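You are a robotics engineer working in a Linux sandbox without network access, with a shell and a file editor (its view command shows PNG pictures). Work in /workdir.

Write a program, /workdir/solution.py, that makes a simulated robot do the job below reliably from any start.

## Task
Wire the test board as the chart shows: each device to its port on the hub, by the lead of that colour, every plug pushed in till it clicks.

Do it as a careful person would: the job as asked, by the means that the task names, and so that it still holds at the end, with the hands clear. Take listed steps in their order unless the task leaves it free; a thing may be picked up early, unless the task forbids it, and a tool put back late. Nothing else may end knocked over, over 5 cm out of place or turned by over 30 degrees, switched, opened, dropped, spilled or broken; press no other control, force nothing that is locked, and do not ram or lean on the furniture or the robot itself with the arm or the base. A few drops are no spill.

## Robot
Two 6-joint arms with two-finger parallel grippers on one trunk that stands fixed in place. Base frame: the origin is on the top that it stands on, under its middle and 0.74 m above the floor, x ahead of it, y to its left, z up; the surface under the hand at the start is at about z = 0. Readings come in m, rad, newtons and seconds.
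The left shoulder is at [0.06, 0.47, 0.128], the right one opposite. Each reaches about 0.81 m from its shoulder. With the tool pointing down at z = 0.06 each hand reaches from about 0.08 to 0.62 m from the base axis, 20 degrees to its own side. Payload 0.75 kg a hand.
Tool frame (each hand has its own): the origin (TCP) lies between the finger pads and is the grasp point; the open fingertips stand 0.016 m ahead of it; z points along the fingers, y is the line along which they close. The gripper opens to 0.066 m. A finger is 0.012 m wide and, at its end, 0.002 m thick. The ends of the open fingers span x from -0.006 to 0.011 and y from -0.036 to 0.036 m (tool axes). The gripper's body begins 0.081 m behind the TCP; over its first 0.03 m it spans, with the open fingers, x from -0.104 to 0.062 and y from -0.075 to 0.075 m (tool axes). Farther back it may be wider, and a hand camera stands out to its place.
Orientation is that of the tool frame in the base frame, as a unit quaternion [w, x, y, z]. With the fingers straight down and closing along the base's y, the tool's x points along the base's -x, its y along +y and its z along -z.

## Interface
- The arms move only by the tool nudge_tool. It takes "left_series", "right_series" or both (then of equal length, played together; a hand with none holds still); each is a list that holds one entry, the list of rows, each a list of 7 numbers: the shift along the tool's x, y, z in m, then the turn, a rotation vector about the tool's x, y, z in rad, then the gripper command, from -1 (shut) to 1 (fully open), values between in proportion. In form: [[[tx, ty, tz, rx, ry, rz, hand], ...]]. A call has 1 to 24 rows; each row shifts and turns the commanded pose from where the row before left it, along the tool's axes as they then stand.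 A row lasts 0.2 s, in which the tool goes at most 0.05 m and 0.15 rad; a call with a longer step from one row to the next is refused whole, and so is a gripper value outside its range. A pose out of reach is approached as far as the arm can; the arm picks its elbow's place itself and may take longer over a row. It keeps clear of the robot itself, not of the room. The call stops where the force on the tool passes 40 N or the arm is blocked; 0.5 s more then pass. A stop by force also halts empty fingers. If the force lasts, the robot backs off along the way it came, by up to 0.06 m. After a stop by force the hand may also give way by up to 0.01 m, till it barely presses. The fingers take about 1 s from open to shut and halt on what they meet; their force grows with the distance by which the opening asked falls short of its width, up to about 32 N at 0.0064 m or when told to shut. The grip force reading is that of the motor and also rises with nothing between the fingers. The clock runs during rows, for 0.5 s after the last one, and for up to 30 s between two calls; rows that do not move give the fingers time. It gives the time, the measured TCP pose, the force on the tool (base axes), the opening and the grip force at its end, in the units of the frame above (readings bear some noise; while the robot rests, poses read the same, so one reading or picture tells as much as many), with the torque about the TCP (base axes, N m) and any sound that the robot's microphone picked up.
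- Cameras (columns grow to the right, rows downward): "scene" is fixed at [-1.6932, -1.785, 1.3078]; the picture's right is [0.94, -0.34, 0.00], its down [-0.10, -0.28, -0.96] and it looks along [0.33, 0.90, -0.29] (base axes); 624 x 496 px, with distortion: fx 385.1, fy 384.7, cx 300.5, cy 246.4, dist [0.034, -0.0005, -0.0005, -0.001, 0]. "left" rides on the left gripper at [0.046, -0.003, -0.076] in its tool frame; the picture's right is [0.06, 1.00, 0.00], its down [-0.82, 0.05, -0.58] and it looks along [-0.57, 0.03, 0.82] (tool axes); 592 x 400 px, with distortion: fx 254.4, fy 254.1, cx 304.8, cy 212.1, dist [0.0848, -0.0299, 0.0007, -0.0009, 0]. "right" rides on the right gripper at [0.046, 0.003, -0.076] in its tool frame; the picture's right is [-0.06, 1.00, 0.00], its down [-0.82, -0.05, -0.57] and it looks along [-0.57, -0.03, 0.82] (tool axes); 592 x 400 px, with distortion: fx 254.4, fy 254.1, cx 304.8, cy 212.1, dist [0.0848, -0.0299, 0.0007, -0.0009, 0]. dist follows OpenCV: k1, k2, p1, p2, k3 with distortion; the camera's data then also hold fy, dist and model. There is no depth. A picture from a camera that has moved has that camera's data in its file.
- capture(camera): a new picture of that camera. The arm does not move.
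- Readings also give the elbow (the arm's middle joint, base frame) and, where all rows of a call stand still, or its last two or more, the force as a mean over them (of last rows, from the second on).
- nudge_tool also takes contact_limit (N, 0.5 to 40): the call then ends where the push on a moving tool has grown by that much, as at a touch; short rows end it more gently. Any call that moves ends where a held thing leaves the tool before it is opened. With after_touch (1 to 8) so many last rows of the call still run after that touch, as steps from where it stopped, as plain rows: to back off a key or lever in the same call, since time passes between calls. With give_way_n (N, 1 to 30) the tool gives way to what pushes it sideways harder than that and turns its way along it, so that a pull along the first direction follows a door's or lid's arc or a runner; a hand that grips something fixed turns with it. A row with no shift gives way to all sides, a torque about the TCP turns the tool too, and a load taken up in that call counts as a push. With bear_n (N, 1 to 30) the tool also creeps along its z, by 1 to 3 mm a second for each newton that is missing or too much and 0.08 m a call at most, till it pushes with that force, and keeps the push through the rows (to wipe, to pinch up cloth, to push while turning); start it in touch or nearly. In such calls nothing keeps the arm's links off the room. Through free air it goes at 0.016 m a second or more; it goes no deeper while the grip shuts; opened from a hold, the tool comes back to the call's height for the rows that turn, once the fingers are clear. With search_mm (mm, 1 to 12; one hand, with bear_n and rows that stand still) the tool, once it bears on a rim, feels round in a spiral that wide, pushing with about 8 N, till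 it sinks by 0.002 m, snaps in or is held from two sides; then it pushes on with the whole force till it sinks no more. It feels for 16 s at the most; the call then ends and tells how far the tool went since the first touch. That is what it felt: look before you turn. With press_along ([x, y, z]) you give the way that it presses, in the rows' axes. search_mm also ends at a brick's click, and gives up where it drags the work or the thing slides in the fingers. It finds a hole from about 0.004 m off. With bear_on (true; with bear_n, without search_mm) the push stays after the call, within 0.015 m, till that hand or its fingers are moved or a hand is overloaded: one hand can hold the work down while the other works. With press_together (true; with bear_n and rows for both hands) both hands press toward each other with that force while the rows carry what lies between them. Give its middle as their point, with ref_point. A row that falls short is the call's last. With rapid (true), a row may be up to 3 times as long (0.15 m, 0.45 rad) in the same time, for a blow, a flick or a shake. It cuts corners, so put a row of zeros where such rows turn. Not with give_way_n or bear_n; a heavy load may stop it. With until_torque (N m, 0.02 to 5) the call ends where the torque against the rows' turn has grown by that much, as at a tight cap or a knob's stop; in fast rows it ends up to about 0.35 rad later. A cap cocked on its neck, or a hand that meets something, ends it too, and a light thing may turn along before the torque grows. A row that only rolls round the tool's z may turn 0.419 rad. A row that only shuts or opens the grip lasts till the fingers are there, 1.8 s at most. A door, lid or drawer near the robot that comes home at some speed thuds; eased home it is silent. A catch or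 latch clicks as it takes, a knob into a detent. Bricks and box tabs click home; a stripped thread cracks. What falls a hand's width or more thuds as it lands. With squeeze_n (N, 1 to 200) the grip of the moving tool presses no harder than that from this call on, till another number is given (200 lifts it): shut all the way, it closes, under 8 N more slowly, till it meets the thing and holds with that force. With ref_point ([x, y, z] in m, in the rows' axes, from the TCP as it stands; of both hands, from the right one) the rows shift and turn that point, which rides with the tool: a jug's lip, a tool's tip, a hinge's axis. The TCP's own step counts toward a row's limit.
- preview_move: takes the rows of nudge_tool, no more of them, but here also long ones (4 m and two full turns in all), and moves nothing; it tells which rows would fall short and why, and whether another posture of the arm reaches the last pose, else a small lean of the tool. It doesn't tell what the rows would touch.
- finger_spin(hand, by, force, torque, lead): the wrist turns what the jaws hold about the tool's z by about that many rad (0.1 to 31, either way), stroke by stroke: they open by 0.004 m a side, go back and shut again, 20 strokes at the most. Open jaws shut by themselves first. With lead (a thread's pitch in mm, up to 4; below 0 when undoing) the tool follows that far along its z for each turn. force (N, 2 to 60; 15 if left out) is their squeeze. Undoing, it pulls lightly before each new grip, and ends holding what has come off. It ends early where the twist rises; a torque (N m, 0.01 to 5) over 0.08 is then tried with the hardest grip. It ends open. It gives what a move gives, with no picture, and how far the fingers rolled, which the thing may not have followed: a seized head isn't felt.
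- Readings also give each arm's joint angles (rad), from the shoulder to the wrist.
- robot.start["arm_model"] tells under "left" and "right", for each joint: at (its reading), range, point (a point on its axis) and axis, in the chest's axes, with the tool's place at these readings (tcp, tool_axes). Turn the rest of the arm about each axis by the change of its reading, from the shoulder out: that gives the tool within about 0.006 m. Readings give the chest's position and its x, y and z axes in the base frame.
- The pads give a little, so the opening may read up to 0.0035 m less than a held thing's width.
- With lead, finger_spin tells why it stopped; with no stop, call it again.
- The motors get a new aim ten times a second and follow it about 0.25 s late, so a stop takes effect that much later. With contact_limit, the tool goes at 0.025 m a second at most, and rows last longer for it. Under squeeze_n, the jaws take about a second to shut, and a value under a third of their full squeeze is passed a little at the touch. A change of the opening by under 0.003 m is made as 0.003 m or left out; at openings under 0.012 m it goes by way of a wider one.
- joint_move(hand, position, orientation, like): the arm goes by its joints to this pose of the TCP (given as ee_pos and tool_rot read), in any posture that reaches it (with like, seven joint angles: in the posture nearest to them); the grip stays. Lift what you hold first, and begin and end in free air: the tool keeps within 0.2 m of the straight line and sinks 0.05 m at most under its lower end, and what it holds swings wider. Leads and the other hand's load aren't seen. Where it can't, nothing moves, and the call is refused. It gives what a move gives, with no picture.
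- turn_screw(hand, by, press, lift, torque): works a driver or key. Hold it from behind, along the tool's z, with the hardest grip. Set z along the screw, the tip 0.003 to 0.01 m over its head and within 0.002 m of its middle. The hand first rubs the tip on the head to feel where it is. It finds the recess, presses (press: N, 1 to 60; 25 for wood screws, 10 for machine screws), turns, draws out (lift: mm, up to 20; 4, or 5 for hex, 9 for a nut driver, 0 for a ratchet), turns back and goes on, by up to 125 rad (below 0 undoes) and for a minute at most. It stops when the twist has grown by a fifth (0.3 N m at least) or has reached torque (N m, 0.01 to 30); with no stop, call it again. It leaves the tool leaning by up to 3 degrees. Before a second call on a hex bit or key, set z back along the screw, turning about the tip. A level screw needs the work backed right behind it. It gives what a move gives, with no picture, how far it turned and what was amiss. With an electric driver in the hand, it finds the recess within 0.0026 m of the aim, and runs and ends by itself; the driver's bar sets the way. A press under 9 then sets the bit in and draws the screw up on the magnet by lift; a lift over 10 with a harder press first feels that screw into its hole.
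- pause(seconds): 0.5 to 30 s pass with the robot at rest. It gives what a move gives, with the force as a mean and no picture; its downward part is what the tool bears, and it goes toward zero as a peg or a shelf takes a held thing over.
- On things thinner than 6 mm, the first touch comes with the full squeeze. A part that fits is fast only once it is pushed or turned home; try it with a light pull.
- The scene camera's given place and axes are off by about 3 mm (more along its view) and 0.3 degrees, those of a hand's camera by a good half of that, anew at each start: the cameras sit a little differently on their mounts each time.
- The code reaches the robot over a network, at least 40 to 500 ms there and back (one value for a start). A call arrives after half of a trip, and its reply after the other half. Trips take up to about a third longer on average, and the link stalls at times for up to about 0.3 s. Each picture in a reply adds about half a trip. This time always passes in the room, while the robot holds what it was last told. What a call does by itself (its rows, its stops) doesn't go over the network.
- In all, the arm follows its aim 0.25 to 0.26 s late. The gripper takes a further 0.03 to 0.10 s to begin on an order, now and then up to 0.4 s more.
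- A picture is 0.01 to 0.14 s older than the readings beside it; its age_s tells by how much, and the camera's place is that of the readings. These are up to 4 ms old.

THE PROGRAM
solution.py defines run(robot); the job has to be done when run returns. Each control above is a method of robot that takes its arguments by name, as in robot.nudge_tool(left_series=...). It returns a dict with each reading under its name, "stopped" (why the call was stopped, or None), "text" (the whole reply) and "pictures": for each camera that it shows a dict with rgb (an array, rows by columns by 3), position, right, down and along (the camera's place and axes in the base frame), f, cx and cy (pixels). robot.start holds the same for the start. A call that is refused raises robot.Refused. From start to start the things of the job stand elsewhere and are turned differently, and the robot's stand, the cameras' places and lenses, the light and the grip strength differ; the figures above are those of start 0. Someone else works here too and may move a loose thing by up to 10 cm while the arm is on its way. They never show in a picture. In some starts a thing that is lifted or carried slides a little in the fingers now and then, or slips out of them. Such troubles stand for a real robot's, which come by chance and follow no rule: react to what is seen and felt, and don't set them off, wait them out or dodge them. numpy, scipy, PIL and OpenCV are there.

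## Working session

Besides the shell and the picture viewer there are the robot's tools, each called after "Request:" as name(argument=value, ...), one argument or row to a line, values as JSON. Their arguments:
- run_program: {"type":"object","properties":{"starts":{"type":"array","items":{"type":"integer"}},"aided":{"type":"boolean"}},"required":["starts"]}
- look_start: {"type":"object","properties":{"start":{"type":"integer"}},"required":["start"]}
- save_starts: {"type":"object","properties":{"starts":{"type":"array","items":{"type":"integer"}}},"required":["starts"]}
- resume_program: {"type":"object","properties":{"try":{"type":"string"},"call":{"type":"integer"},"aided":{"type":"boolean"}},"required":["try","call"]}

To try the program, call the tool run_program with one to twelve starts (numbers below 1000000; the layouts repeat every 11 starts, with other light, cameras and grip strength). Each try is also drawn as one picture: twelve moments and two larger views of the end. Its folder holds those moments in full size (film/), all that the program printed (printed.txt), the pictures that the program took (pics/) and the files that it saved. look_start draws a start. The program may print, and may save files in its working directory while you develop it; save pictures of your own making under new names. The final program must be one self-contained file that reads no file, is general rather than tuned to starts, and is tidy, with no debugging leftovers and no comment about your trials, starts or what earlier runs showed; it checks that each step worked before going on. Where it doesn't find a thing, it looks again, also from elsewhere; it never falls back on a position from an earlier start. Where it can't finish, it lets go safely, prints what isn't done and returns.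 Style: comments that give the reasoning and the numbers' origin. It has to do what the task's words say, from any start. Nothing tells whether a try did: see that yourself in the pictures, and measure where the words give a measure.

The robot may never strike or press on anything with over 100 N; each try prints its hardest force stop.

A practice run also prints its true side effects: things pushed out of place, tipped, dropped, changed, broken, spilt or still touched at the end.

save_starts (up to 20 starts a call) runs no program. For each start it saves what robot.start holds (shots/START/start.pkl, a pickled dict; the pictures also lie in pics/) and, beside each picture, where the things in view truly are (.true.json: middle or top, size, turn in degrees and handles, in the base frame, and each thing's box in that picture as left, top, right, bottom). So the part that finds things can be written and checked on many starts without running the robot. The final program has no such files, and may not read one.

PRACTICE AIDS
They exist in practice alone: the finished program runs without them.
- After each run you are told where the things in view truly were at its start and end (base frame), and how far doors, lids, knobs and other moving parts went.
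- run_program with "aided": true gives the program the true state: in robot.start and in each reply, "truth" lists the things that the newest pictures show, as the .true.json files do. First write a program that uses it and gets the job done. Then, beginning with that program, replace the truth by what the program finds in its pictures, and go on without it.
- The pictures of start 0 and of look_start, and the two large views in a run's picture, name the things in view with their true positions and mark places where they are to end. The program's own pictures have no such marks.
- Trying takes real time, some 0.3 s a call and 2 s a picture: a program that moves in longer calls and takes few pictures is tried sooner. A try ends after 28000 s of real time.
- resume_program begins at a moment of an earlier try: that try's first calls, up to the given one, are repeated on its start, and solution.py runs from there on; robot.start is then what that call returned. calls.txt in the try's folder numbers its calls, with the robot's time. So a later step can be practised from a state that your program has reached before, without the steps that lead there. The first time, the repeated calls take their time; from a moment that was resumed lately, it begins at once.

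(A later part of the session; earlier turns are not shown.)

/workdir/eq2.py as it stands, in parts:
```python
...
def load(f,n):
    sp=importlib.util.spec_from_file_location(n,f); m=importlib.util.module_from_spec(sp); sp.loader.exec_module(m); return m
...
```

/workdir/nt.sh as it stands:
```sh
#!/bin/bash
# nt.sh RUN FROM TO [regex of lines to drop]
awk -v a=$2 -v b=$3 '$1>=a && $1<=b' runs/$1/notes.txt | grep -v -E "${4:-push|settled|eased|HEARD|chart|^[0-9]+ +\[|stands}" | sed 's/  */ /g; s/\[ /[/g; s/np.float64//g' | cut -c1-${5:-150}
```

```bash
cd /workdir && grep -E "=====|FAILED|STOPPED|HEARD|INSPECTED" runs/027_start56/notes.txt | sed 's/  */ /g; s/\[ /[/g; s/np.float64//g' | cut -c1-130 | head -120
```

```text
16 ===== red POWER [-140.3 285. 6.3 -0.5 -0.4 23.3] 10:59:34
22 ===== red battery [-178.1 235. 6.4 -0.5 -0.4 40.9] 11:02:34
24 HEARD snap
25 ===== red POWER [-169.5 92.7 7. 1.6 0.2 -79.5] 11:03:55
27 HEARD snap
28 ===== blue 1 [-123.4 98.6 6.3 1.7 -0.7 -29.9] 11:05:27
30 HEARD snap
32 ===== blue arm [-77.1 165.1 6.7 -2.6 -0.6 24. ] 11:06:41
34 HEARD snap
35 ===== white camera [-147.7 -246.4 6.7 -0.2 -0.3 -2.9] 11:08:57
37 HEARD snap
39 ===== white USB [-128.3 -163.6 6.6 -0.2 -0.5 58. ] 11:10:19
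41 HEARD snap
42 ===== purple 4 [-72.7 -16.8 6.2 0.1 -0.3 -5.2] 11:11:29
44 HEARD snap
45 ===== purple sensor [-74.5 -79.9 6.9 1.2 -0. -17.7] 11:12:21
49 ===== purple sensor [-69.1 -74.9 6.6 1.7 -0.2 -21.8] 11:13:18
51 HEARD snap
52 ===== orange LAMP [-80.5 -157.8 6.7 -0.4 -0.3 20.1] 11:14:46
55 ===== orange LAMP [-77.4 -174.7 6.8 0.1 -0.3 7.1] 11:17:17
57 STOPPED stopped in row 9 (right hand): the arm was blocked; the commanded pose is now the measured one [-19.9 -119.5 56.2]
57 STOPPED stopped in row 9 (right hand): the arm was blocked; the commanded pose is now the measured one [-19.7 -119.6 57. ]
57 STOPPED stopped in row 4 (right hand): the arm was blocked; the commanded pose is now the measured one [-19.6 -119.8 57. ]
59 STOPPED stopped in row 9 (right hand): the arm was blocked; the commanded pose is now the measured one [-19.3 -119.7 57.1]
59 STOPPED stopped in row 9 (right hand): the arm was blocked; the commanded pose is now the measured one [-19. -119.7 57.3]
59 STOPPED stopped in row 4 (right hand): the arm was blocked; the commanded pose is now the measured one [-19. -119.9 57.4]
60 HEARD pop, pop
61 ===== orange LAMP [-187.7 -100.8 6.6 -2. -1. 46.9] 11:20:44
63 HEARD snap
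77 FAILED ('orange',) no loose plug found
78 ===== yellow drive [-168.9 200.4 6.6 -0.1 -0.4 4.8] 11:23:05
80 HEARD snap
81 ===== yellow 2 [-144.5 134.2 6.5 0.9 -0.7 -66. ] 11:23:56
83 HEARD snap
93 INSPECTED {} open {'sensor', 'lamp', '4'} unsure {'4', 'sensor'}
107 FAILED ('orange',) no loose plug found
108 ===== purple sensor [-22.1 -175.7 6.9 -0.3 -0.1 4.3] 11:28:18
109 FAILED ('purple',) the fingers did not get down beside the plug
110 ===== purple sensor [-22.4 -168.3 6.7 0.6 0. 13.2] 11:29:24
112 HEARD snap
113 ===== purple 4 [-45.1 -58.8 6.2 -1.6 -1.6 29.7] 11:31:06
116 ===== purple 4 [-94.1 -50.3 7.3 3.3 1.2 47.7] 11:32:22
118 STOPPED stopped in row 6 (right hand): the arm was blocked; the commanded pose is now the measured one [-27. -15.7 53.2]
118 STOPPED stopped in row 11 (right hand): the arm was blocked; the commanded pose is now the measured one [-26.7 -15.4 51. ]
118 STOPPED stopped in row 11 (right hand): the arm was blocked; the commanded pose is now the measured one [-26.7 -15.1 51.2]
118 STOPPED stopped in row 5 (right hand): the arm was blocked; the commanded pose is now the measured one [-25.8 -15.4 49.9]
120 STOPPED stopped in row 6 (right hand): the arm was blocked; the commanded pose is now the measured one [-26.4 -16.8 54.5]
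120 STOPPED stopped in row 11 (right hand): the arm was blocked; the commanded pose is now the measured one [-26. -17.3 51.2]
120 STOPPED stopped in row 11 (right hand): the arm was blocked; the commanded pose is now the measured one [-25.9 -17.3 51.5]
120 STOPPED stopped in row 5 (right hand): the arm was blocked; the commanded pose is now the measured one [-25.7 -17.4 51.2]
122 ===== purple 4 [-90.7 -15.7 7.3 2.8 1.1 44.7] 11:35:23
128 ===== purple 4 [-89.1 -16.1 7.2 3.2 0.9 40.7] 11:37:27
132 STOPPED stopped in row 6 (right hand): the arm was blocked; the commanded pose is now the measured one [-34.5 -16.5 52.5]
132 STOPPED stopped in row 10 (right hand): the arm was blocked; the commanded pose is now the measured one [-33.7 -16.9 49.9]
132 STOPPED stopped in row 11 (right hand): the arm was blocked; the commanded pose is now the measured one [-33.6 -16.6 50.1]
132 STOPPED stopped in row 5 (right hand): the arm was blocked; the commanded pose is now the measured one [-32.1 -16.4 46.8]
141 INSPECTED {} open {'4', 'lamp'} unsure {'4'}
142 ===== orange lamp [-16. -224.3 6.5 0.5 -0. -30.2] 11:40:36
144 FAILED ('orange',) the fingers did not get down beside the plug
145 ===== orange lamp [-15.8 -224.2 6.5 0.4 -0.2 -31. ] 11:41:24
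146 FAILED ('orange',) the fingers closed on nothing
148 ===== orange lamp [-25. -234.5 6.7 0.7 -0.2 -37.9] 11:42:16
151 ===== orange lamp [-139.9 -302.6 7.3 1.5 1.6 -63.3] 11:43:25
157 ===== orange lamp [-81.9 -294.7 7. -0.7 0.3 -15.1] 11:45:29
160 ===== orange lamp [-94.7 -294.8 6.9 -0.6 0.3 -21.1] 11:46:18
161 FAILED ('orange',) the plug is no longer where it was
162 ===== purple 4 [-94.4 -12.6 6.7 1.3 0.8 42.2] 11:46:33
164 STOPPED stopped in row 6 (right hand): the arm was blocked; the commanded pose is now the measured one [-28.3 -15.7 54. ]
164 STOPPED stopped in row 10 (right hand): the arm was blocked; the commanded pose is now the measured one [-28. -15.4 53. ]
164 STOPPED stopped in row 11 (right hand): the arm was blocked; the commanded pose is now the measured one [-28.1 -15.9 53.2]
164 STOPPED stopped in row 5 (right hand): the arm was blocked; the commanded pose is now the measured one [-28. -15.4 52.8]
166 STOPPED stopped in row 6 (right hand): the arm was blocked; the commanded pose is now the measured one [-27.6 -17.5 52.1]
166 STOPPED stopped in row 10 (right hand): the arm was blocked; the commanded pose is now the measured one [-27.7 -17.3 52. ]
166 STOPPED stopped in row 11 (right hand): the arm was blocked; the commanded pose is now the measured one [-27.8 -17.2 52.3]
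166 STOPPED stopped in row 5 (right hand): the arm was blocked; the commanded pose is now the measured one [-27.4 -16.9 51.6]
168 ===== purple 4 [-93. -16.7 7.3 3.6 0.5 39. ] 11:48:59
170 STOPPED stopped in row 6 (right hand): the arm was blocked; the commanded pose is now the measured one [-35.9 -17.1 54.9]
170 STOPPED stopped in row 10 (right hand): the arm was blocked; the commanded pose is now the measured one [-35.1 -17.1 52.3]
170 STOPPED stopped in row 11 (right hand): the arm was blocked; the commanded pose is now the measured one [-35.1 -17. 52.6]
170 STOPPED stopped in row 5 (right hand): the arm was blocked; the commanded pose is now the measured one [-35.3 -16.9 52.6]
172 STOPPED stopped in row 6 (right hand): the arm was blocked; the commanded pose is now the measured one [-35. -17.9 56.3]
172 STOPPED stopped in row 10 (right hand): the arm was blocked; the commanded pose is now the measured one [-34.9 -17.5 56.1]
172 STOPPED stopped in row 11 (right hand): the arm was blocked; the commanded pose is now the measured one [-35. -17.4 56.3]
172 STOPPED stopped in row 5 (right hand): the arm was blocked; the commanded pose is now the measured one [-35. -17.4 56.3]
174 ===== purple 4 [-94. -15.1 7.3 3.8 0.9 38.8] 11:50:51
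176 STOPPED stopped in row 6 (right hand): the arm was blocked; the commanded pose is now the measured one [-27.8 -13.8 54.1]
178 STOPPED stopped in row 6 (right hand): the arm was blocked; the commanded pose is now the measured one [-27.4 -19.1 54.6]
178 STOPPED stopped in row 11 (right hand): the arm was blocked; the commanded pose is now the measured one [-27. -19.3 52.8]
178 STOPPED stopped in row 11 (right hand): the arm was blocked; the commanded pose is now the measured one [-27.1 -19.2 53. ]
178 STOPPED stopped in row 5 (right hand): the arm was blocked; the commanded pose is now the measured one [-26.4 -18.8 51.3]
180 ===== purple 4 [-94.1 -15.8 7.4 3.7 0.7 38.1] 11:53:16
182 STOPPED stopped in row 6 (right hand): the arm was blocked; the commanded pose is now the measured one [-33.5 -17.1 51.7]
184 STOPPED stopped in row 6 (right hand): the arm was blocked; the commanded pose is now the measured one [-33.2 -17.9 54.3]
184 STOPPED stopped in row 10 (right hand): the arm was blocked; the commanded pose is now the measured one [-33. -17.9 53.8]
184 STOPPED stopped in row 11 (right hand): the arm was blocked; the commanded pose is now the measured one [-33. -18.3 53.9]
184 STOPPED stopped in row 5 (right hand): the arm was blocked; the commanded pose is now the measured one [-32.8 -18.1 53.1]
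186 ===== purple 4 [-91.3 -14.2 7.2 3.3 1.1 37.5] 11:55:31
188 STOPPED stopped in row 6 (right hand): the arm was blocked; the commanded pose is now the measured one [-28.8 -15.4 54.6]
188 STOPPED stopped in row 10 (right hand): the arm was blocked; the commanded pose is now the measured one [-28.6 -14.6 54.2]
188 STOPPED stopped in row 11 (right hand): the arm was blocked; the commanded pose is now the measured one [-28.7 -14.8 54.4]
188 STOPPED stopped in row 5 (right hand): the arm was blocked; the commanded pose is now the measured one [-28.7 -14.7 54. ]
190 STOPPED stopped in row 6 (right hand): the arm was blocked; the commanded pose is now the measured one [-28.2 -16.9 54.8]
190 STOPPED stopped in row 10 (right hand): the arm was blocked; the commanded pose is now the measured one [-28.2 -16.3 54.1]
190 STOPPED stopped in row 11 (right hand): the arm was blocked; the commanded pose is now the measured one [-28.2 -16.3 54.2]
190 STOPPED stopped in row 5 (right hand): the arm was blocked; the commanded pose is now the measured one [-28.2 -16.3 54. ]
192 ===== purple 4 [-93.9 -15.8 7.2 3.4 0.7 36. ] 11:57:48
201 INSPECTED {} open {'4', 'lamp'} unsure {'4'}
204 ===== orange lamp [-94.5 -294.3 6.7 0.4 0.1 -21.8] 11:59:15
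212 ===== orange lamp [-113.9 -295.2 6.8 0.4 1.1 -34.7] 12:03:07
```

```bash
cd /workdir && ./nt.sh 027_start56 52 63 "settled|chart|^[0-9]+ +\[|stands" 170; cat vw.py; ls runs/027_start56 runs/027_start56/film
```

```text
52 seen orange [-80.5 -157.8 6.7 -0.4 20.1] 0.86 [-58.7 -215.9 6.6 -0.4 20.2] 1.00
52 ===== orange LAMP [-80.5 -157.8 6.7 -0.4 -0.3 20.1] 11:14:46
53 again [-0.2 0.1 -0.1 -0.2 0.8 1.1] 0.95
53 plan right [20. -1. 0. 28. 0.] clutter 0.1 plain 0.13 bend 1.9
53 pinched 0.0158
53 grip 0.016 [4.3 0.6 19.2 0.1 -159. 0.1]
53 back 0 [0.02, 0.18, 0.19, 0.1, 0.04]
53 put down [-90. -137.7 7. ] 0.39
54 seen orange [-77.5 -174.7 6.9 0.1 6. ] 0.78 [-58.6 -215.7 6.6 -0.2 18.8] 0.98
55 seen orange [-77.4 -174.7 6.8 0.1 7.1] 0.79 [-58.6 -215.6 6.5 -0.2 19.1] 1.00
55 ===== orange LAMP [-77.4 -174.7 6.8 0.1 -0.3 7.1] 11:17:17
56 again [-0.1 -0.1 -0. 0.2 0.7 0.2] 0.95
56 plan right [20. -1. 0. 28. 0.] clutter 0.11 plain 0.16 bend 1.9
56 grip 0.0141 [2.1 1.4 16.6 -0.2 -159.3 0.6]
56 back 45 [0.49, 0.31, 0.07, 0.02, 0.09]
57 look front ['LAMP'] [-0.1 -0. -0.2 -0. -0. 0. ]
57 held [-0.6 0.1 -0. -0.6 -0.3 0.8] 0.61 [-0.8 0. 0.6 -0.6 -1.8 0.8] 0.62 
57 push 7 [-8.7 -0. -0.3 -0.3 0.1 0.2] [-5.8 -8.4 2.2] 26
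57 push 12 [-6.2 0.2 -0.2 0.2 0.1 -0.1] [-8.1 -0.5 -2. ] 26
57 push 17 [-4.7 0.2 -0.1 -0. 0.1 0.5] [-13.6 -3.3 -4.5] 26
57 push 21 [-3.2 0.8 0.2 0.3 0.1 -0.1] [-19. -1.9 -4.2] 26
57 pushed [-1.4 0.7 0.3 0.4 0.2 0.1] [-25.5 -5.6 0.2]
57 eased [-1.7 -0.4 0. 0.4 0.3 0.1] [0. 1. -0.2]
57 push 24 [-1.7 -0.4 0. 0.4 0.3 0.1] [0. 1. -0.2] 26
57 pushed [-1. 0.9 0.4 0.3 0.3 0.5] [-28.1 -1.5 -0.7]
57 eased [-1.7 -0.4 0.2 0.2 0.4 0.3] [-0.1 0.7 2.3]
57 push 26 [-1.7 -0.4 0.2 0.2 0.4 0.3] [-0.1 0.7 2.3] 26
57 STOPPED stopped in row 9 (right hand): the arm was blocked; the commanded pose is now the measured one [-19.9 -119.5 56.2]
57 eased [-1.8 -0.6 0.2 -0. 0.5 0.9] [-1.4 -3.6 -1. ]
57 push 26 [-1.8 -0.6 0.2 -0. 0.5 0.9] [-1.4 -3.6 -1. ] 26
57 STOPPED stopped in row 9 (right hand): the arm was blocked; the commanded pose is now the measured one [-19.7 -119.6 57. ]
57 eased [-1.5 -0.7 0.9 -0.2 0.5 1. ] [-2. -4.9 -0.2]
57 push 28 [-1.5 -0.7 0.9 -0.2 0.5 1. ] [-2. -4.9 -0.2] 26
57 STOPPED stopped in row 4 (right hand): the arm was blocked; the commanded pose is now the measured one [-19.6 -119.8 57. ]
57 eased [-1.4 -0.9 0.9 -0.4 0.7 1.7] [-1.1 -4.3 -1.9]
59 look front ['LAMP'] [-0.1 -0.2 0. 0. -0. -0. ]
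59 held [0.5 0. 0.1 0.5 0.2 -0.8] 0.35 [3.2 0.5 -6.4 1.6 11. 0.5] 0.35 
59 push 7 [-8.4 0.3 0.1 -0.1 0.1 -0. ] [-3.4 -5.3 -0.1] 26
59 push 12 [-5.7 0.2 0.6 0.1 0. 0. ] [-8.6 0.1 1. ] 26
59 push 17 [-3.4 0.4 0.6 0.2 0. -0.2] [-16. -5.9 0.9] 26
59 push 21 [-1.5 0.4 0.5 0.2 0.1 -0.1] [-22.1 -7.2 -1. ] 26
59 pushed [-1.2 0.5 0.7 0.2 0.4 0.2] [-27.7 -6.6 -1.1]
59 eased [-1.8 -0.3 0.7 0.1 0.4 -0.1] [-2.9 -5.2 -2.8]
59 push 24 [-1.8 -0.3 0.7 0.1 0.4 -0.1] [-2.9 -5.2 -2.8] 26
59 pushed [-1. 1. 0.8 0.1 0.5 0.4] [-28.5 -4.6 -1.6]
59 eased [-1.6 -0.5 0.8 -0.1 0.7 0. ] [-3.3 -4.7 0. ]
59 push 26 [-1.6 -0.5 0.8 -0.1 0.7 0. ] [-3.3 -4.7 0. ] 26
59 STOPPED stopped in row 9 (right hand): the arm was blocked; the commanded pose is now the measured one [-19.3 -119.7 57.1]
59 eased [-1.6 -0.6 0.7 -0.3 0.8 0.7] [-2.4 -4.2 -2.2]
59 push 26 [-1.6 -0.6 0.7 -0.3 0.8 0.7] [-2.4 -4.2 -2.2] 26
59 STOPPED stopped in row 9 (right hand): the arm was blocked; the commanded pose is now the measured one [-19. -119.7 57.3]
59 eased [-1.2 -0.7 0.9 -0.5 0.8 0.9] [-1.6 -3.7 -0.3]
59 push 28 [-1.2 -0.7 0.9 -0.5 0.8 0.9] [-1.6 -3.7 -0.3] 26
59 STOPPED stopped in row 4 (right hand): the arm was blocked; the commanded pose is now the measured one [-19. -119.9 57.4]
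59 eased [-1.2 -0.9 1. -0.8 0.7 1.7] [-1.5 -3.3 -0.8]
60 put down [-190. -119. 7.] 0.6
60 off [29.7 -0.3 3.3 0.6 -1.8 -3.1] [13.1 2.3 3.7] at [-193.9 -119.1 34.9]
60 HEARD pop, pop
61 seen orange [-187.7 -100.8 6.6 -2. 46.9] 0.97
61 ===== orange LAMP [-187.7 -100.8 6.6 -2. -1. 46.9] 11:20:44
62 again [-0.4 0.1 0.1 -0.4 -0.4 -0.9] 0.78
62 plan right [12. -1. 0. 21. 0.] clutter 0.09 plain 0.2 bend 1.84
62 grip 0.0141 [0.6 -1.3 16. 0.4 -167.9 -1.1]
62 back 0 [0.01, 0.02, 0.2, 0.29, 0.17]
63 look front ['LAMP'] [0. -0.1 0.1 -0. -0. -0. ]
63 held [-0.1 0.3 0.5 -0.4 0.4 -0.2] 0.74 [0.2 0.2 1.9 0. -25.6 0.2] 0.76 
63 push 7 [-9. 0.7 -0.4 0. 0.5 0.1] [-6.8 -8.2 5.3] 26
63 push 12 [-6.3 0.5 -0.1 0.3 0.2 -0.3] [-2.5 5. -0.6] 26
63 push 17 [-4.3 0.7 0.1 0.2 0.1 0.3] [-11.4 2.2 -1.4] 26
63 HEARD snap
63 pushed [0.7 0.8 0.1 0.7 0.3 0.1] [-19.2 -2.8 -1.7]
63 eased [0.6 0.2 0.1 0.8 0.4 -0. ] [-0.9 -1.5 1.1]
import pickle,sys
from cam import *
def load(run): return pickle.load(open(f'runs/{run}/log.pkl','rb'))
def looks(D): return [e for e in D['log'] if e['kind']=='look']
if __name__=='__main__':
    D=load(sys.argv[1]); L=looks(D)
    idx=eval(sys.argv[2]); ims=[]
    crop=eval(sys.argv[3]) if len(sys.argv)>3 else (0,0,592,400,1,2)
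    x0,y0,x1,y1,z,cols=crop
    for i in idx:
        im=gam(L[i]['pic']['rgb'])[y0:y1,x0:x1][::-1,::-1]
        im=cv2.resize(im,None,fx=z,fy=z,interpolation=cv2.INTER_CUBIC)
        cv2.putText(im,f"{i+1} {L[i]['tag']}",(4,14),0,.5,(255,255,255),1)
        ims.append(im)
    sheet(ims,cols,'v/a.png')
runs/027_start56:
calls.txt
film
film.png
log.pkl
notes.txt
pics
printed.txt
solution.py

runs/027_start56/film:
00_0s.png
01_68s.png
02_131s.png
03_217s.png
04_344s.png
05_549s.png
06_895s.png
07_1112s.png
08_1382s.png
09_1704s.png
10_2103s.png
11_2540s.png
```

```bash
cd /workdir && python vw.py 027_start56 "[55,56,57,58,59,60]" && echo ok
```

```text
ok
```

View /workdir/v/a.png

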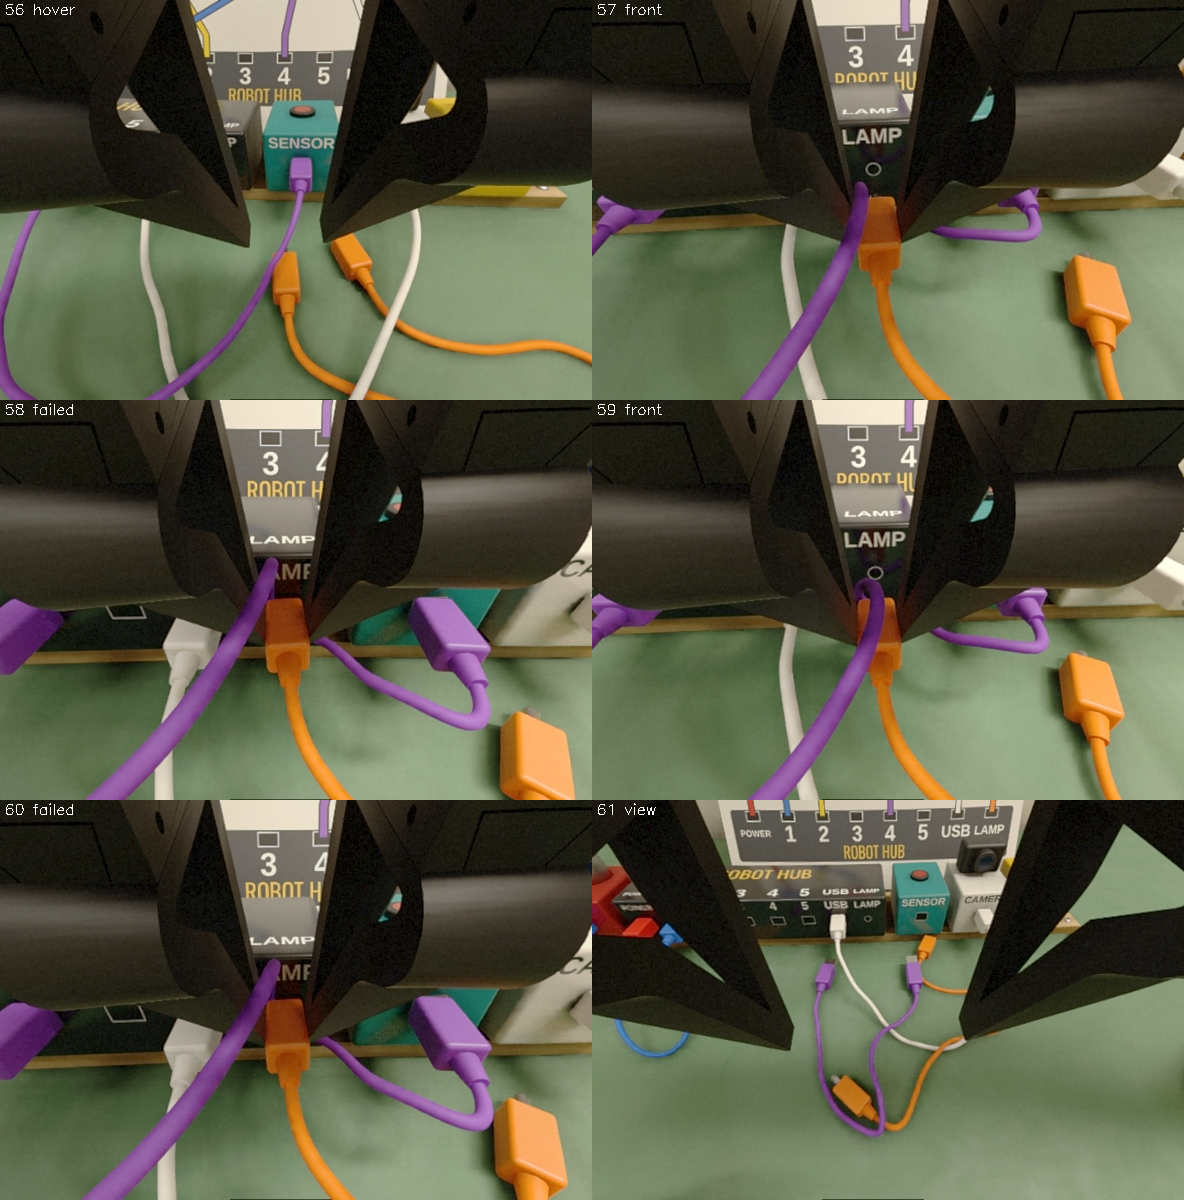

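```bash
cd /workdir && for r in 57 62; do echo "#### $r"; grep -E "=====|FAILED|HEARD|INSPECTED|SLID|put down|pinched" runs/027_start$r/notes.txt | sed 's/  */ /g; s/\[ /[/g; s/np.float64//g' | sed -E 's/held .*SLID/SLID/; s/ [0-9]{2}:[0-9]{2}:[0-9]{2}//' | cut -c1-80 | head -75 | paste - - - ; done
```

```text
#### 57
16 ===== orange LAMP [-109.9 -297.7 6.3 1.4 -0.7 -28.3]	18 HEARD snap	20 ===== orange lamp [-131.9 -333.2 6.6 0.8 -0.9 -77.6]
22 HEARD snap	23 ===== blue arm [-52.4 164. 6.4 1.9 -0.6 -22.8]	25 HEARD snap
27 ===== blue 1 [-50.1 104.9 6.4 1.4 -0.8 -35.1]	29 HEARD snap	30 ===== yellow drive [-128.7 206. 6.5 0.8 -0.4 -28.6]
32 HEARD snap	34 ===== yellow 2 [-158.7 142.7 6.4 0.7 -0.9 -59.4]	36 HEARD snap
37 ===== red battery [-136.4 321.7 6.3 -0.8 -0.6 29.6]	39 HEARD snap	40 ===== red POWER [-98.6 178.8 6.6 1.2 -0.6 -47.9]
42 HEARD snap	43 ===== purple 4 [-96.5 -57.5 6.5 -0. -0.1 5.3]	45 HEARD snap
46 ===== purple sensor [-82.7 -117.9 6.3 1.6 -0.6 -34.6]	48 HEARD snap	49 ===== white camera [-127.9 -215.9 6.6 -0.2 -0.4 -4.5]
50 put down [-170. -212.3 7. ] 0.09	51 ===== white camera [-164.9 -215.9 6.6 0.3 -0.3 -9.5]	53 HEARD snap
54 ===== white USB [-111. -152.7 6.8 0.1 -0.2 48.7]	55 put down [-170. -157.1 7. ] 0.32	55 HEARD pop, pop
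56 ===== white USB [-171. -145.4 6.8 -0.4 -0.1 51.5]	58 HEARD snap	68 INSPECTED {} open {'LAMP', 'lamp'} unsure {'lamp', 'LAMP'}
70 ===== orange LAMP [-58.7 -163.9 6.5 0.8 -0.4 -25.9]	72 HEARD snap	73 ===== orange lamp [-86.6 -231.3 6.9 0.1 0.2 -27.1]
74 HEARD pop, pop	78 put down [-90. -284. 7.] 0.34	79 ===== orange lamp [-88.5 -283.6 6.4 0. -0.2 -5.3]
81 HEARD snap	91 INSPECTED {} open {'USB', 'camera'} unsure {'camera', 'USB'}	93 ===== white camera [-27.7 -261.3 6.5 -0.3 -0.2 35.1]
94 put down [-90. -241.2 7. ] 0.12	95 ===== white camera [-90. -241.2 7. 0. 0. 0. ]	96 FAILED ('white',) the plug is no longer where it was
97 ===== white camera [-77.7 -235.9 6.5 -0.4 -0.8 62. ]	99 HEARD snap	100 ===== white USB [-66.6 -128.2 7. -0.2 0.2 29.2]
105 put down [-90. -85. 7.] 0.2	107 ===== white USB [-72.3 -91.3 6.7 0.5 -0.3 17.8]	108 FAILED ('white',) the fingers did not get down beside the plug
109 ===== white USB [-71.1 -98.2 6.8 0.2 0.1 12.1]	111 put down [-90. -85. 7.] 0.2	119 INSPECTED {} open {'USB'} unsure {'USB'}
120 ===== white USB [-95.6 -82.3 7.2 -3.8 -0.5 37.6]	122 SLID	122 put down [-110. -85. 7.] 0.32
123 ===== white USB [-100.7 -82.4 6.9 -3.8 -1. 34.3]	128 put down [-110. -85. 7.] 0.32	129 ===== white USB [-101.3 -75.8 7.2 -0.9 -0.1 31.8]
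134 put down [-110. -85. 7.] 0.37	135 ===== white USB [-111.8 -77.9 6.9 -3. -1.1 41.3]	140 put down [-110. -85. 7.] 0.32
141 ===== white USB [-98.8 -81.3 7. -2.4 -0.6 29.4]	146 put down [-110. -85. 7.] 0.37	147 ===== white USB [-111.6 -78.4 6.8 -3.6 -1.3 40.7]
152 put down [-110. -85. 7.] 0.37	160 INSPECTED {} open {'USB'} unsure {'USB'}	
#### 62
16 ===== purple 4 [-59.4 -29.4 6.4 -0.1 -0.1 -2.5]	18 HEARD snap	19 ===== purple sensor [-60.6 -90.7 6.6 1.3 -0.3 -12.1]
21 HEARD snap	22 ===== orange lamp [-150.5 -321.2 6.3 1.6 -0.8 -30.2]	24 HEARD snap
26 ===== orange LAMP [-86.5 -238.8 6.5 -0.4 -0.4 10.4]	28 HEARD snap	29 ===== yellow drive [-182. 199. 6.6 -0.1 -0.4 8.1]
31 HEARD snap	32 ===== yellow 2 [-154.5 132.1 6.5 0.7 -0.7 -68.2]	34 HEARD snap
35 ===== blue arm [-109.9 83.2 6.5 0.8 -0.2 -0.5]	37 HEARD snap	38 ===== blue 1 [-103.7 27.4 6.2 1.1 -1.1 -54.6]
40 HEARD snap	42 ===== white USB [-142.2 -145.9 7.2 0.3 -0.1 101.9]	45 HEARD snap
47 ===== white camera [-234.4 -91.1 6.5 -2. 0.7 125.5]	48 put down [-210. -50.9 7. ] 0.64	49 ===== white camera [-209.8 -49. 6.8 -0.4 -0.1 105.2]
50 put down [-90. -209. 7.] 0.89	57 ===== white camera [-102.3 -197.5 6.8 0.3 0.5 -60.7]	58 FAILED ('white',) the plug is no longer where it was
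59 ===== white camera [-109.6 -195.2 13.5 18.6 2.8 -57.3]	61 SLID	61 put down [-90. -232. 7.] 0.26
62 ===== white camera [-90. -232. 7. 0. 0. 0.]	63 FAILED ('white',) the plug is no longer where it was	64 ===== red battery [-150.7 315.1 6.5 -0.6 -0.5 18.8]
66 HEARD snap	68 ===== red POWER [-106.6 239.5 6.4 0.9 -1. -48. ]	70 HEARD snap
76 INSPECTED {} open {'camera'} unsure set()	79 ===== white camera [-102.5 -226. 6.5 1.6 0.5 -48.4]	84 put down [-90. -252. 7.] 0.2
86 ===== white camera [-106. -229. 7. 2.6 -0.6 -53.7]	91 put down [-90. -252. 7.] 0.2	95 ===== white camera [-107.5 -227.8 6.5 1.7 -0.3 -55.4]
100 put down [-90. -252. 7.] 0.2	102 ===== white camera [-109.9 -229. 6.5 2.4 -0.1 -57.2]	107 put down [-90. -252. 7.] 0.2
108 ===== white camera [-90. -252. 7. 0. 0. 0.]	109 FAILED ('white',) the plug is no longer where it was	112 ===== white camera [-104. -236.2 6.4 1.7 0.3 -45.3]
114 SLID	114 put down [-90. -252. 7.] 0.2	120 INSPECTED {} open {'camera'} unsure set()
122 ===== white camera [-112.8 -231.8 7. 2.7 -0.5 -54.2]	124 put down [-90. -252. 7.] 0.2	125 ===== white camera [-99.7 -236.2 6.4 2.3 -0.1 -41.1]
131 put down [-90. -252. 7.] 0.2	133 ===== white camera [-113.8 -225.2 6.8 -1.1 -1.1 123.5]	134 FAILED ('white',) the plug is no longer where it was
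135 ===== white camera [-113.5 -227.1 6.7 1. 1.3 122.7]	136 put down [-90. -240.1 7. ] 0.08	143 ===== white camera [-100.7 -213.4 7. 0. 0.1 -99.4]
148 put down [-90. -252. 7.] 0.2	150 ===== white camera [-106.5 -234.1 6.9 2.7 -1. -59.3]	152 put down [-90. -236. 7.] 0.1
158 INSPECTED {} open {'camera'} unsure set()	159 ===== white camera [-90. -236. 7. 0. 0. 0.]	160 FAILED ('white',) the plug is no longer where it was
163 ===== white camera [-94.9 -231.7 6.7 1.3 0.3 -47.5]	165 put down [-90. -234.3 7. ] 0.05	166 ===== white camera [-90. -234.3 7. 0. 0. 0. ]
167 FAILED ('white',) the plug is no longer where it was	170 ===== white camera [-92.9 -230.6 6.6 2.3 -0.1 -55.7]	175 put down [-90. -252. 7.] 0.2
178 ===== white camera [-122.5 -222.2 6.6 -2.5 1.9 -67.6]	182 put down [-90. -252. 7.] 0.2	184 ===== white camera [-122.2 -225.9 7.3 1.2 2. -67.8]
189 put down [-90. -252. 7.] 0.2	195 INSPECTED {} open {'camera'} unsure set()	
```

```bash
cd /workdir && python vw.py 027_start57 "[53,54,72,73,99,101,122,124]" && cp v/a.png v/b.png && python vw.py 027_start62 "[46,48,56,78,80,81,85,87]"
```

```text
(no output)
```

View /workdir/v/b.png

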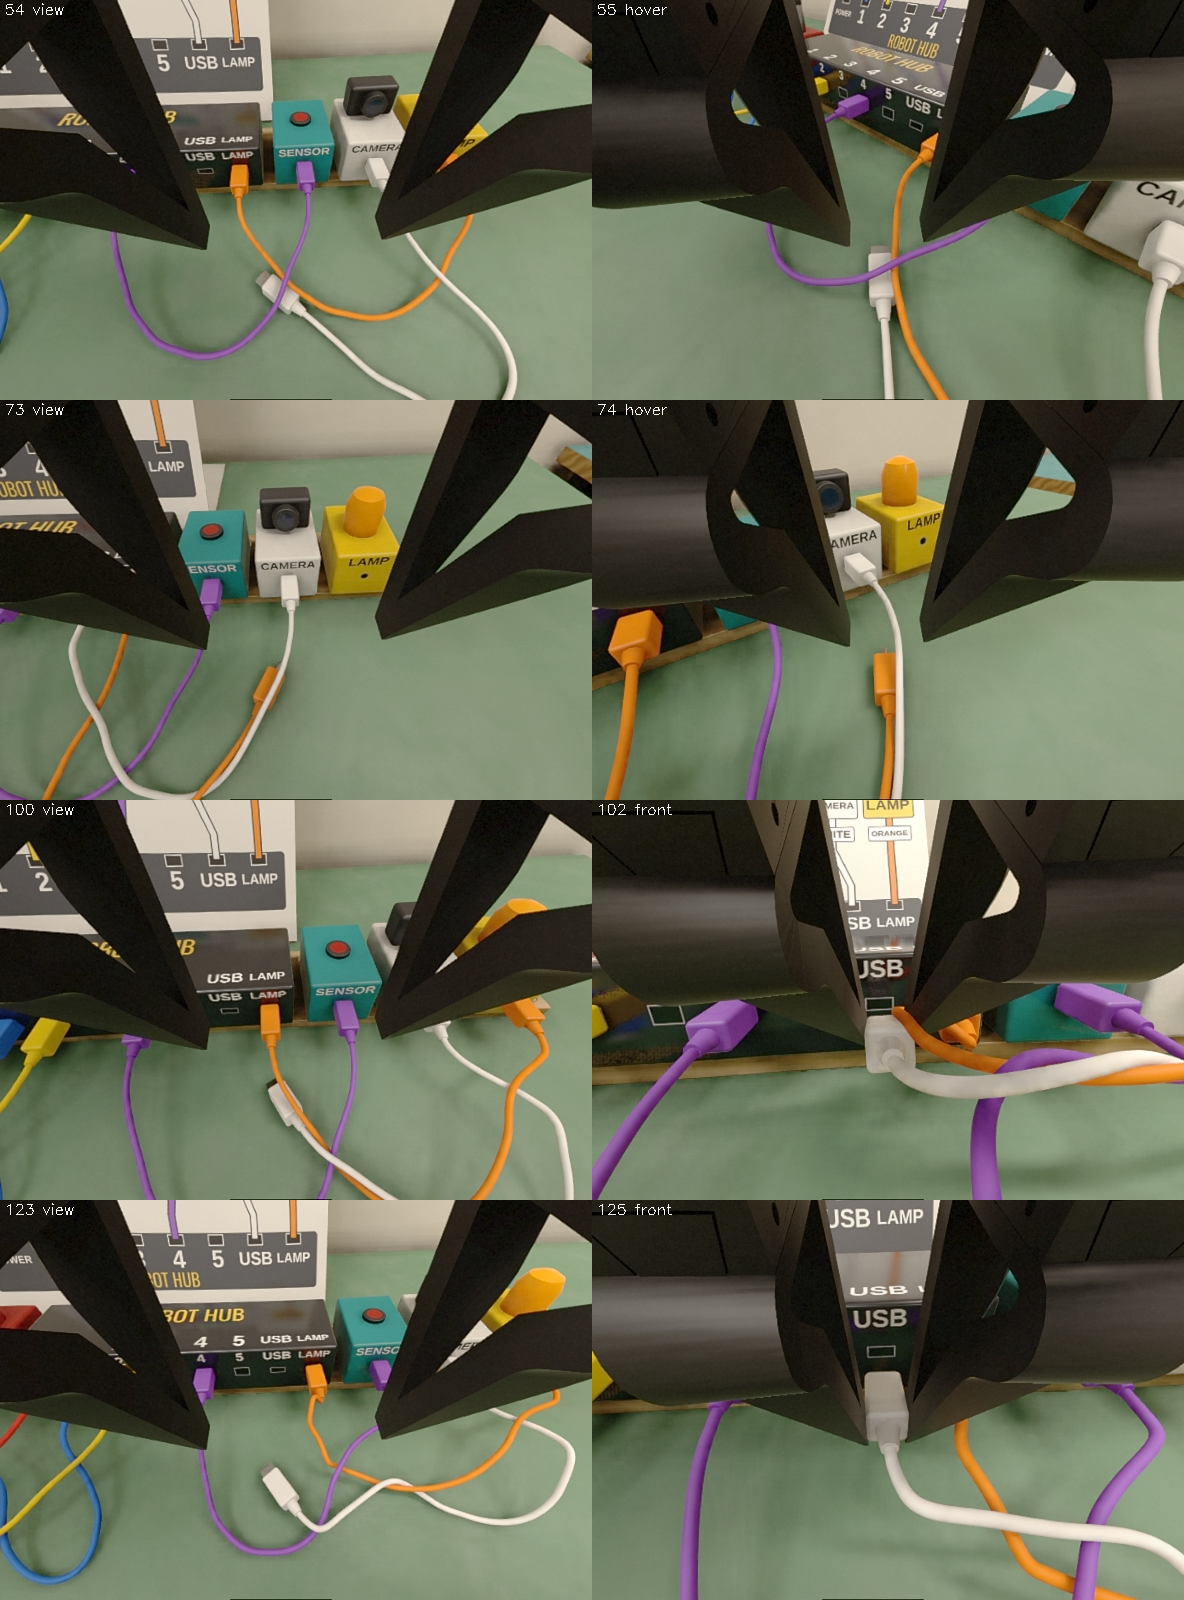

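View /workdir/v/a.png

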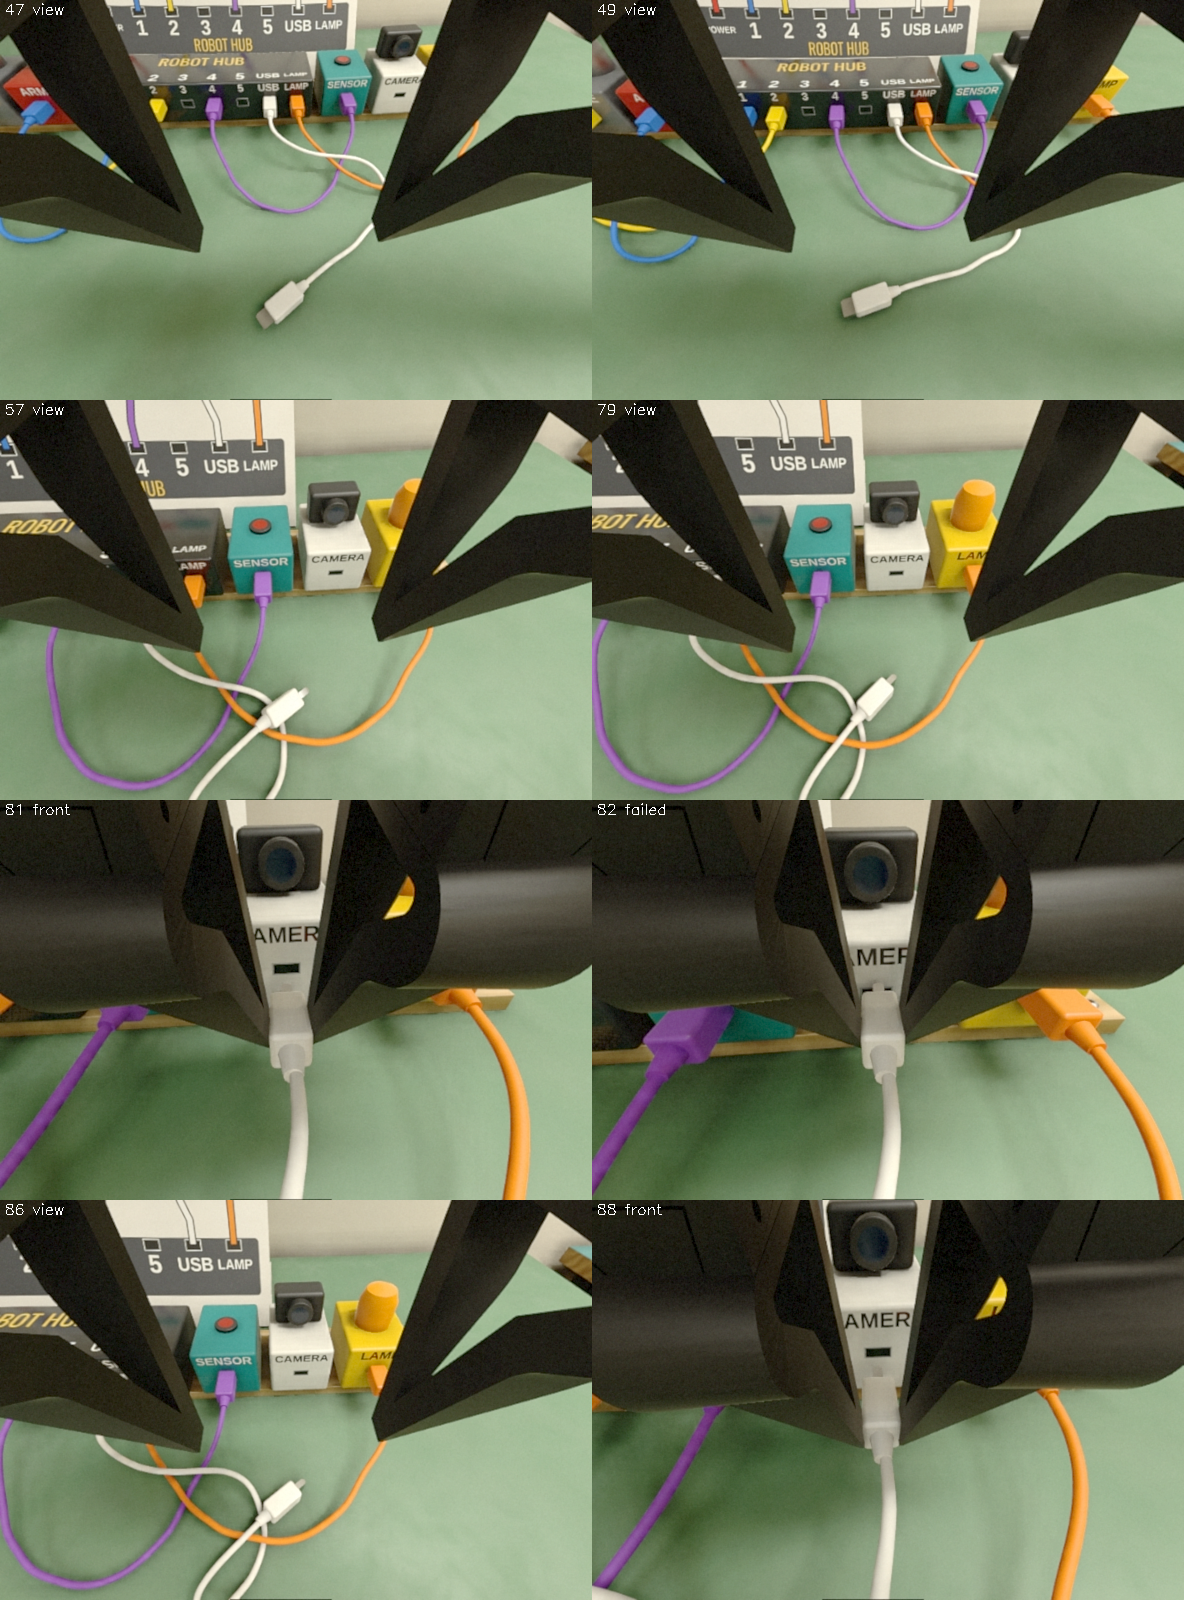

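```bash
cd /workdir && for r in 56 57 62; do echo "#### $r"; grep -E "=====| grip " runs/027_start$r/notes.txt | awk '/=====/{n=$1" "$3" "$4} / grip /{printf "%s:%.1f | ", n, $3*1000}'; echo; done; python - <<'E'
import pickle
D=pickle.load(open('runs/027_start62/log.pkl','rb'))
L=[e for e in D['log'] if e['kind']=='look']
for i in (20,78):
    for t in L[i]['truth']:
        if 'white' in str(t).lower() or 'usb' in str(t).lower(): print(i,t)
E
```

```text
#### 56
16 red POWER:14.1 | 22 red battery:14.1 | 25 red POWER:14.1 | 28 blue 1:14.1 | 32 blue arm:14.1 | 35 white camera:14.1 | 39 white USB:14.1 | 42 purple 4:14.1 | 45 purple sensor:14.3 | 49 purple sensor:14.1 | 52 orange LAMP:16.0 | 55 orange LAMP:14.1 | 61 orange LAMP:14.1 | 78 yellow drive:14.1 | 81 yellow 2:14.1 | 110 purple sensor:14.1 | 113 purple 4:12.9 | 116 purple 4:13.1 | 122 purple 4:12.9 | 128 purple 4:12.9 | 145 orange lamp:0.0 | 148 orange lamp:2.7 | 151 orange lamp:14.1 | 157 orange lamp:14.1 | 162 purple 4:12.9 | 168 purple 4:13.1 | 174 purple 4:12.9 | 180 purple 4:13.1 | 186 purple 4:12.9 | 192 purple 4:12.9 | 204 orange lamp:14.3 | 
#### 57
16 orange LAMP:13.8 | 20 orange lamp:13.8 | 23 blue arm:13.9 | 27 blue 1:13.8 | 30 yellow drive:13.8 | 34 yellow 2:13.9 | 37 red battery:13.8 | 40 red POWER:13.8 | 43 purple 4:13.8 | 46 purple sensor:13.8 | 49 white camera:13.8 | 51 white camera:13.8 | 54 white USB:13.8 | 56 white USB:13.8 | 70 orange LAMP:13.8 | 73 orange lamp:13.9 | 79 orange lamp:13.8 | 93 white camera:13.9 | 97 white camera:13.8 | 100 white USB:13.9 | 109 white USB:13.9 | 120 white USB:13.9 | 123 white USB:13.8 | 129 white USB:13.9 | 135 white USB:13.9 | 141 white USB:13.9 | 147 white USB:13.8 | 
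#### 62
16 purple 4:13.8 | 19 purple sensor:13.8 | 22 orange lamp:13.8 | 26 orange LAMP:13.8 | 29 yellow drive:13.8 | 32 yellow 2:13.8 | 35 blue arm:13.8 | 38 blue 1:13.8 | 42 white USB:13.8 | 47 white camera:13.8 | 49 white camera:13.8 | 59 white camera:12.8 | 64 red battery:13.9 | 68 red POWER:13.8 | 79 white camera:12.8 | 86 white camera:13.0 | 95 white camera:13.0 | 102 white camera:12.8 | 112 white camera:12.8 | 122 white camera:12.8 | 125 white camera:12.8 | 135 white camera:13.0 | 143 white camera:12.8 | 150 white camera:13.0 | 163 white camera:13.0 | 170 white camera:12.8 | 178 white camera:12.8 | 184 white camera:13.0 | 
20 {'name': 'white lead', 'centre': [0.081, -0.233, 0.003], 'corners': [[0.024, -0.237, 0.002], [0.042, -0.28, 0.002], [0.162, -0.223, 0.007], [0.133, -0.169, 0.007]], 'top_z': 0.007}
78 {'name': 'white lead', 'centre': [0.235, -0.168, 0.019], 'corners': [[0.173, -0.19, 0.012], [0.214, -0.217, 0.002], [0.31, -0.086, 0.04], [0.31, -0.086, 0.04]], 'top_z': 0.04}
78 {'name': 'white plug', 'centre': [0.242, -0.227, 0.009], 'size': [0.015, 0.014, 0.046], 'yaw': -47.0, 'tilt': 85, 'foot_top_z': [-0.001, 0.018]}
```

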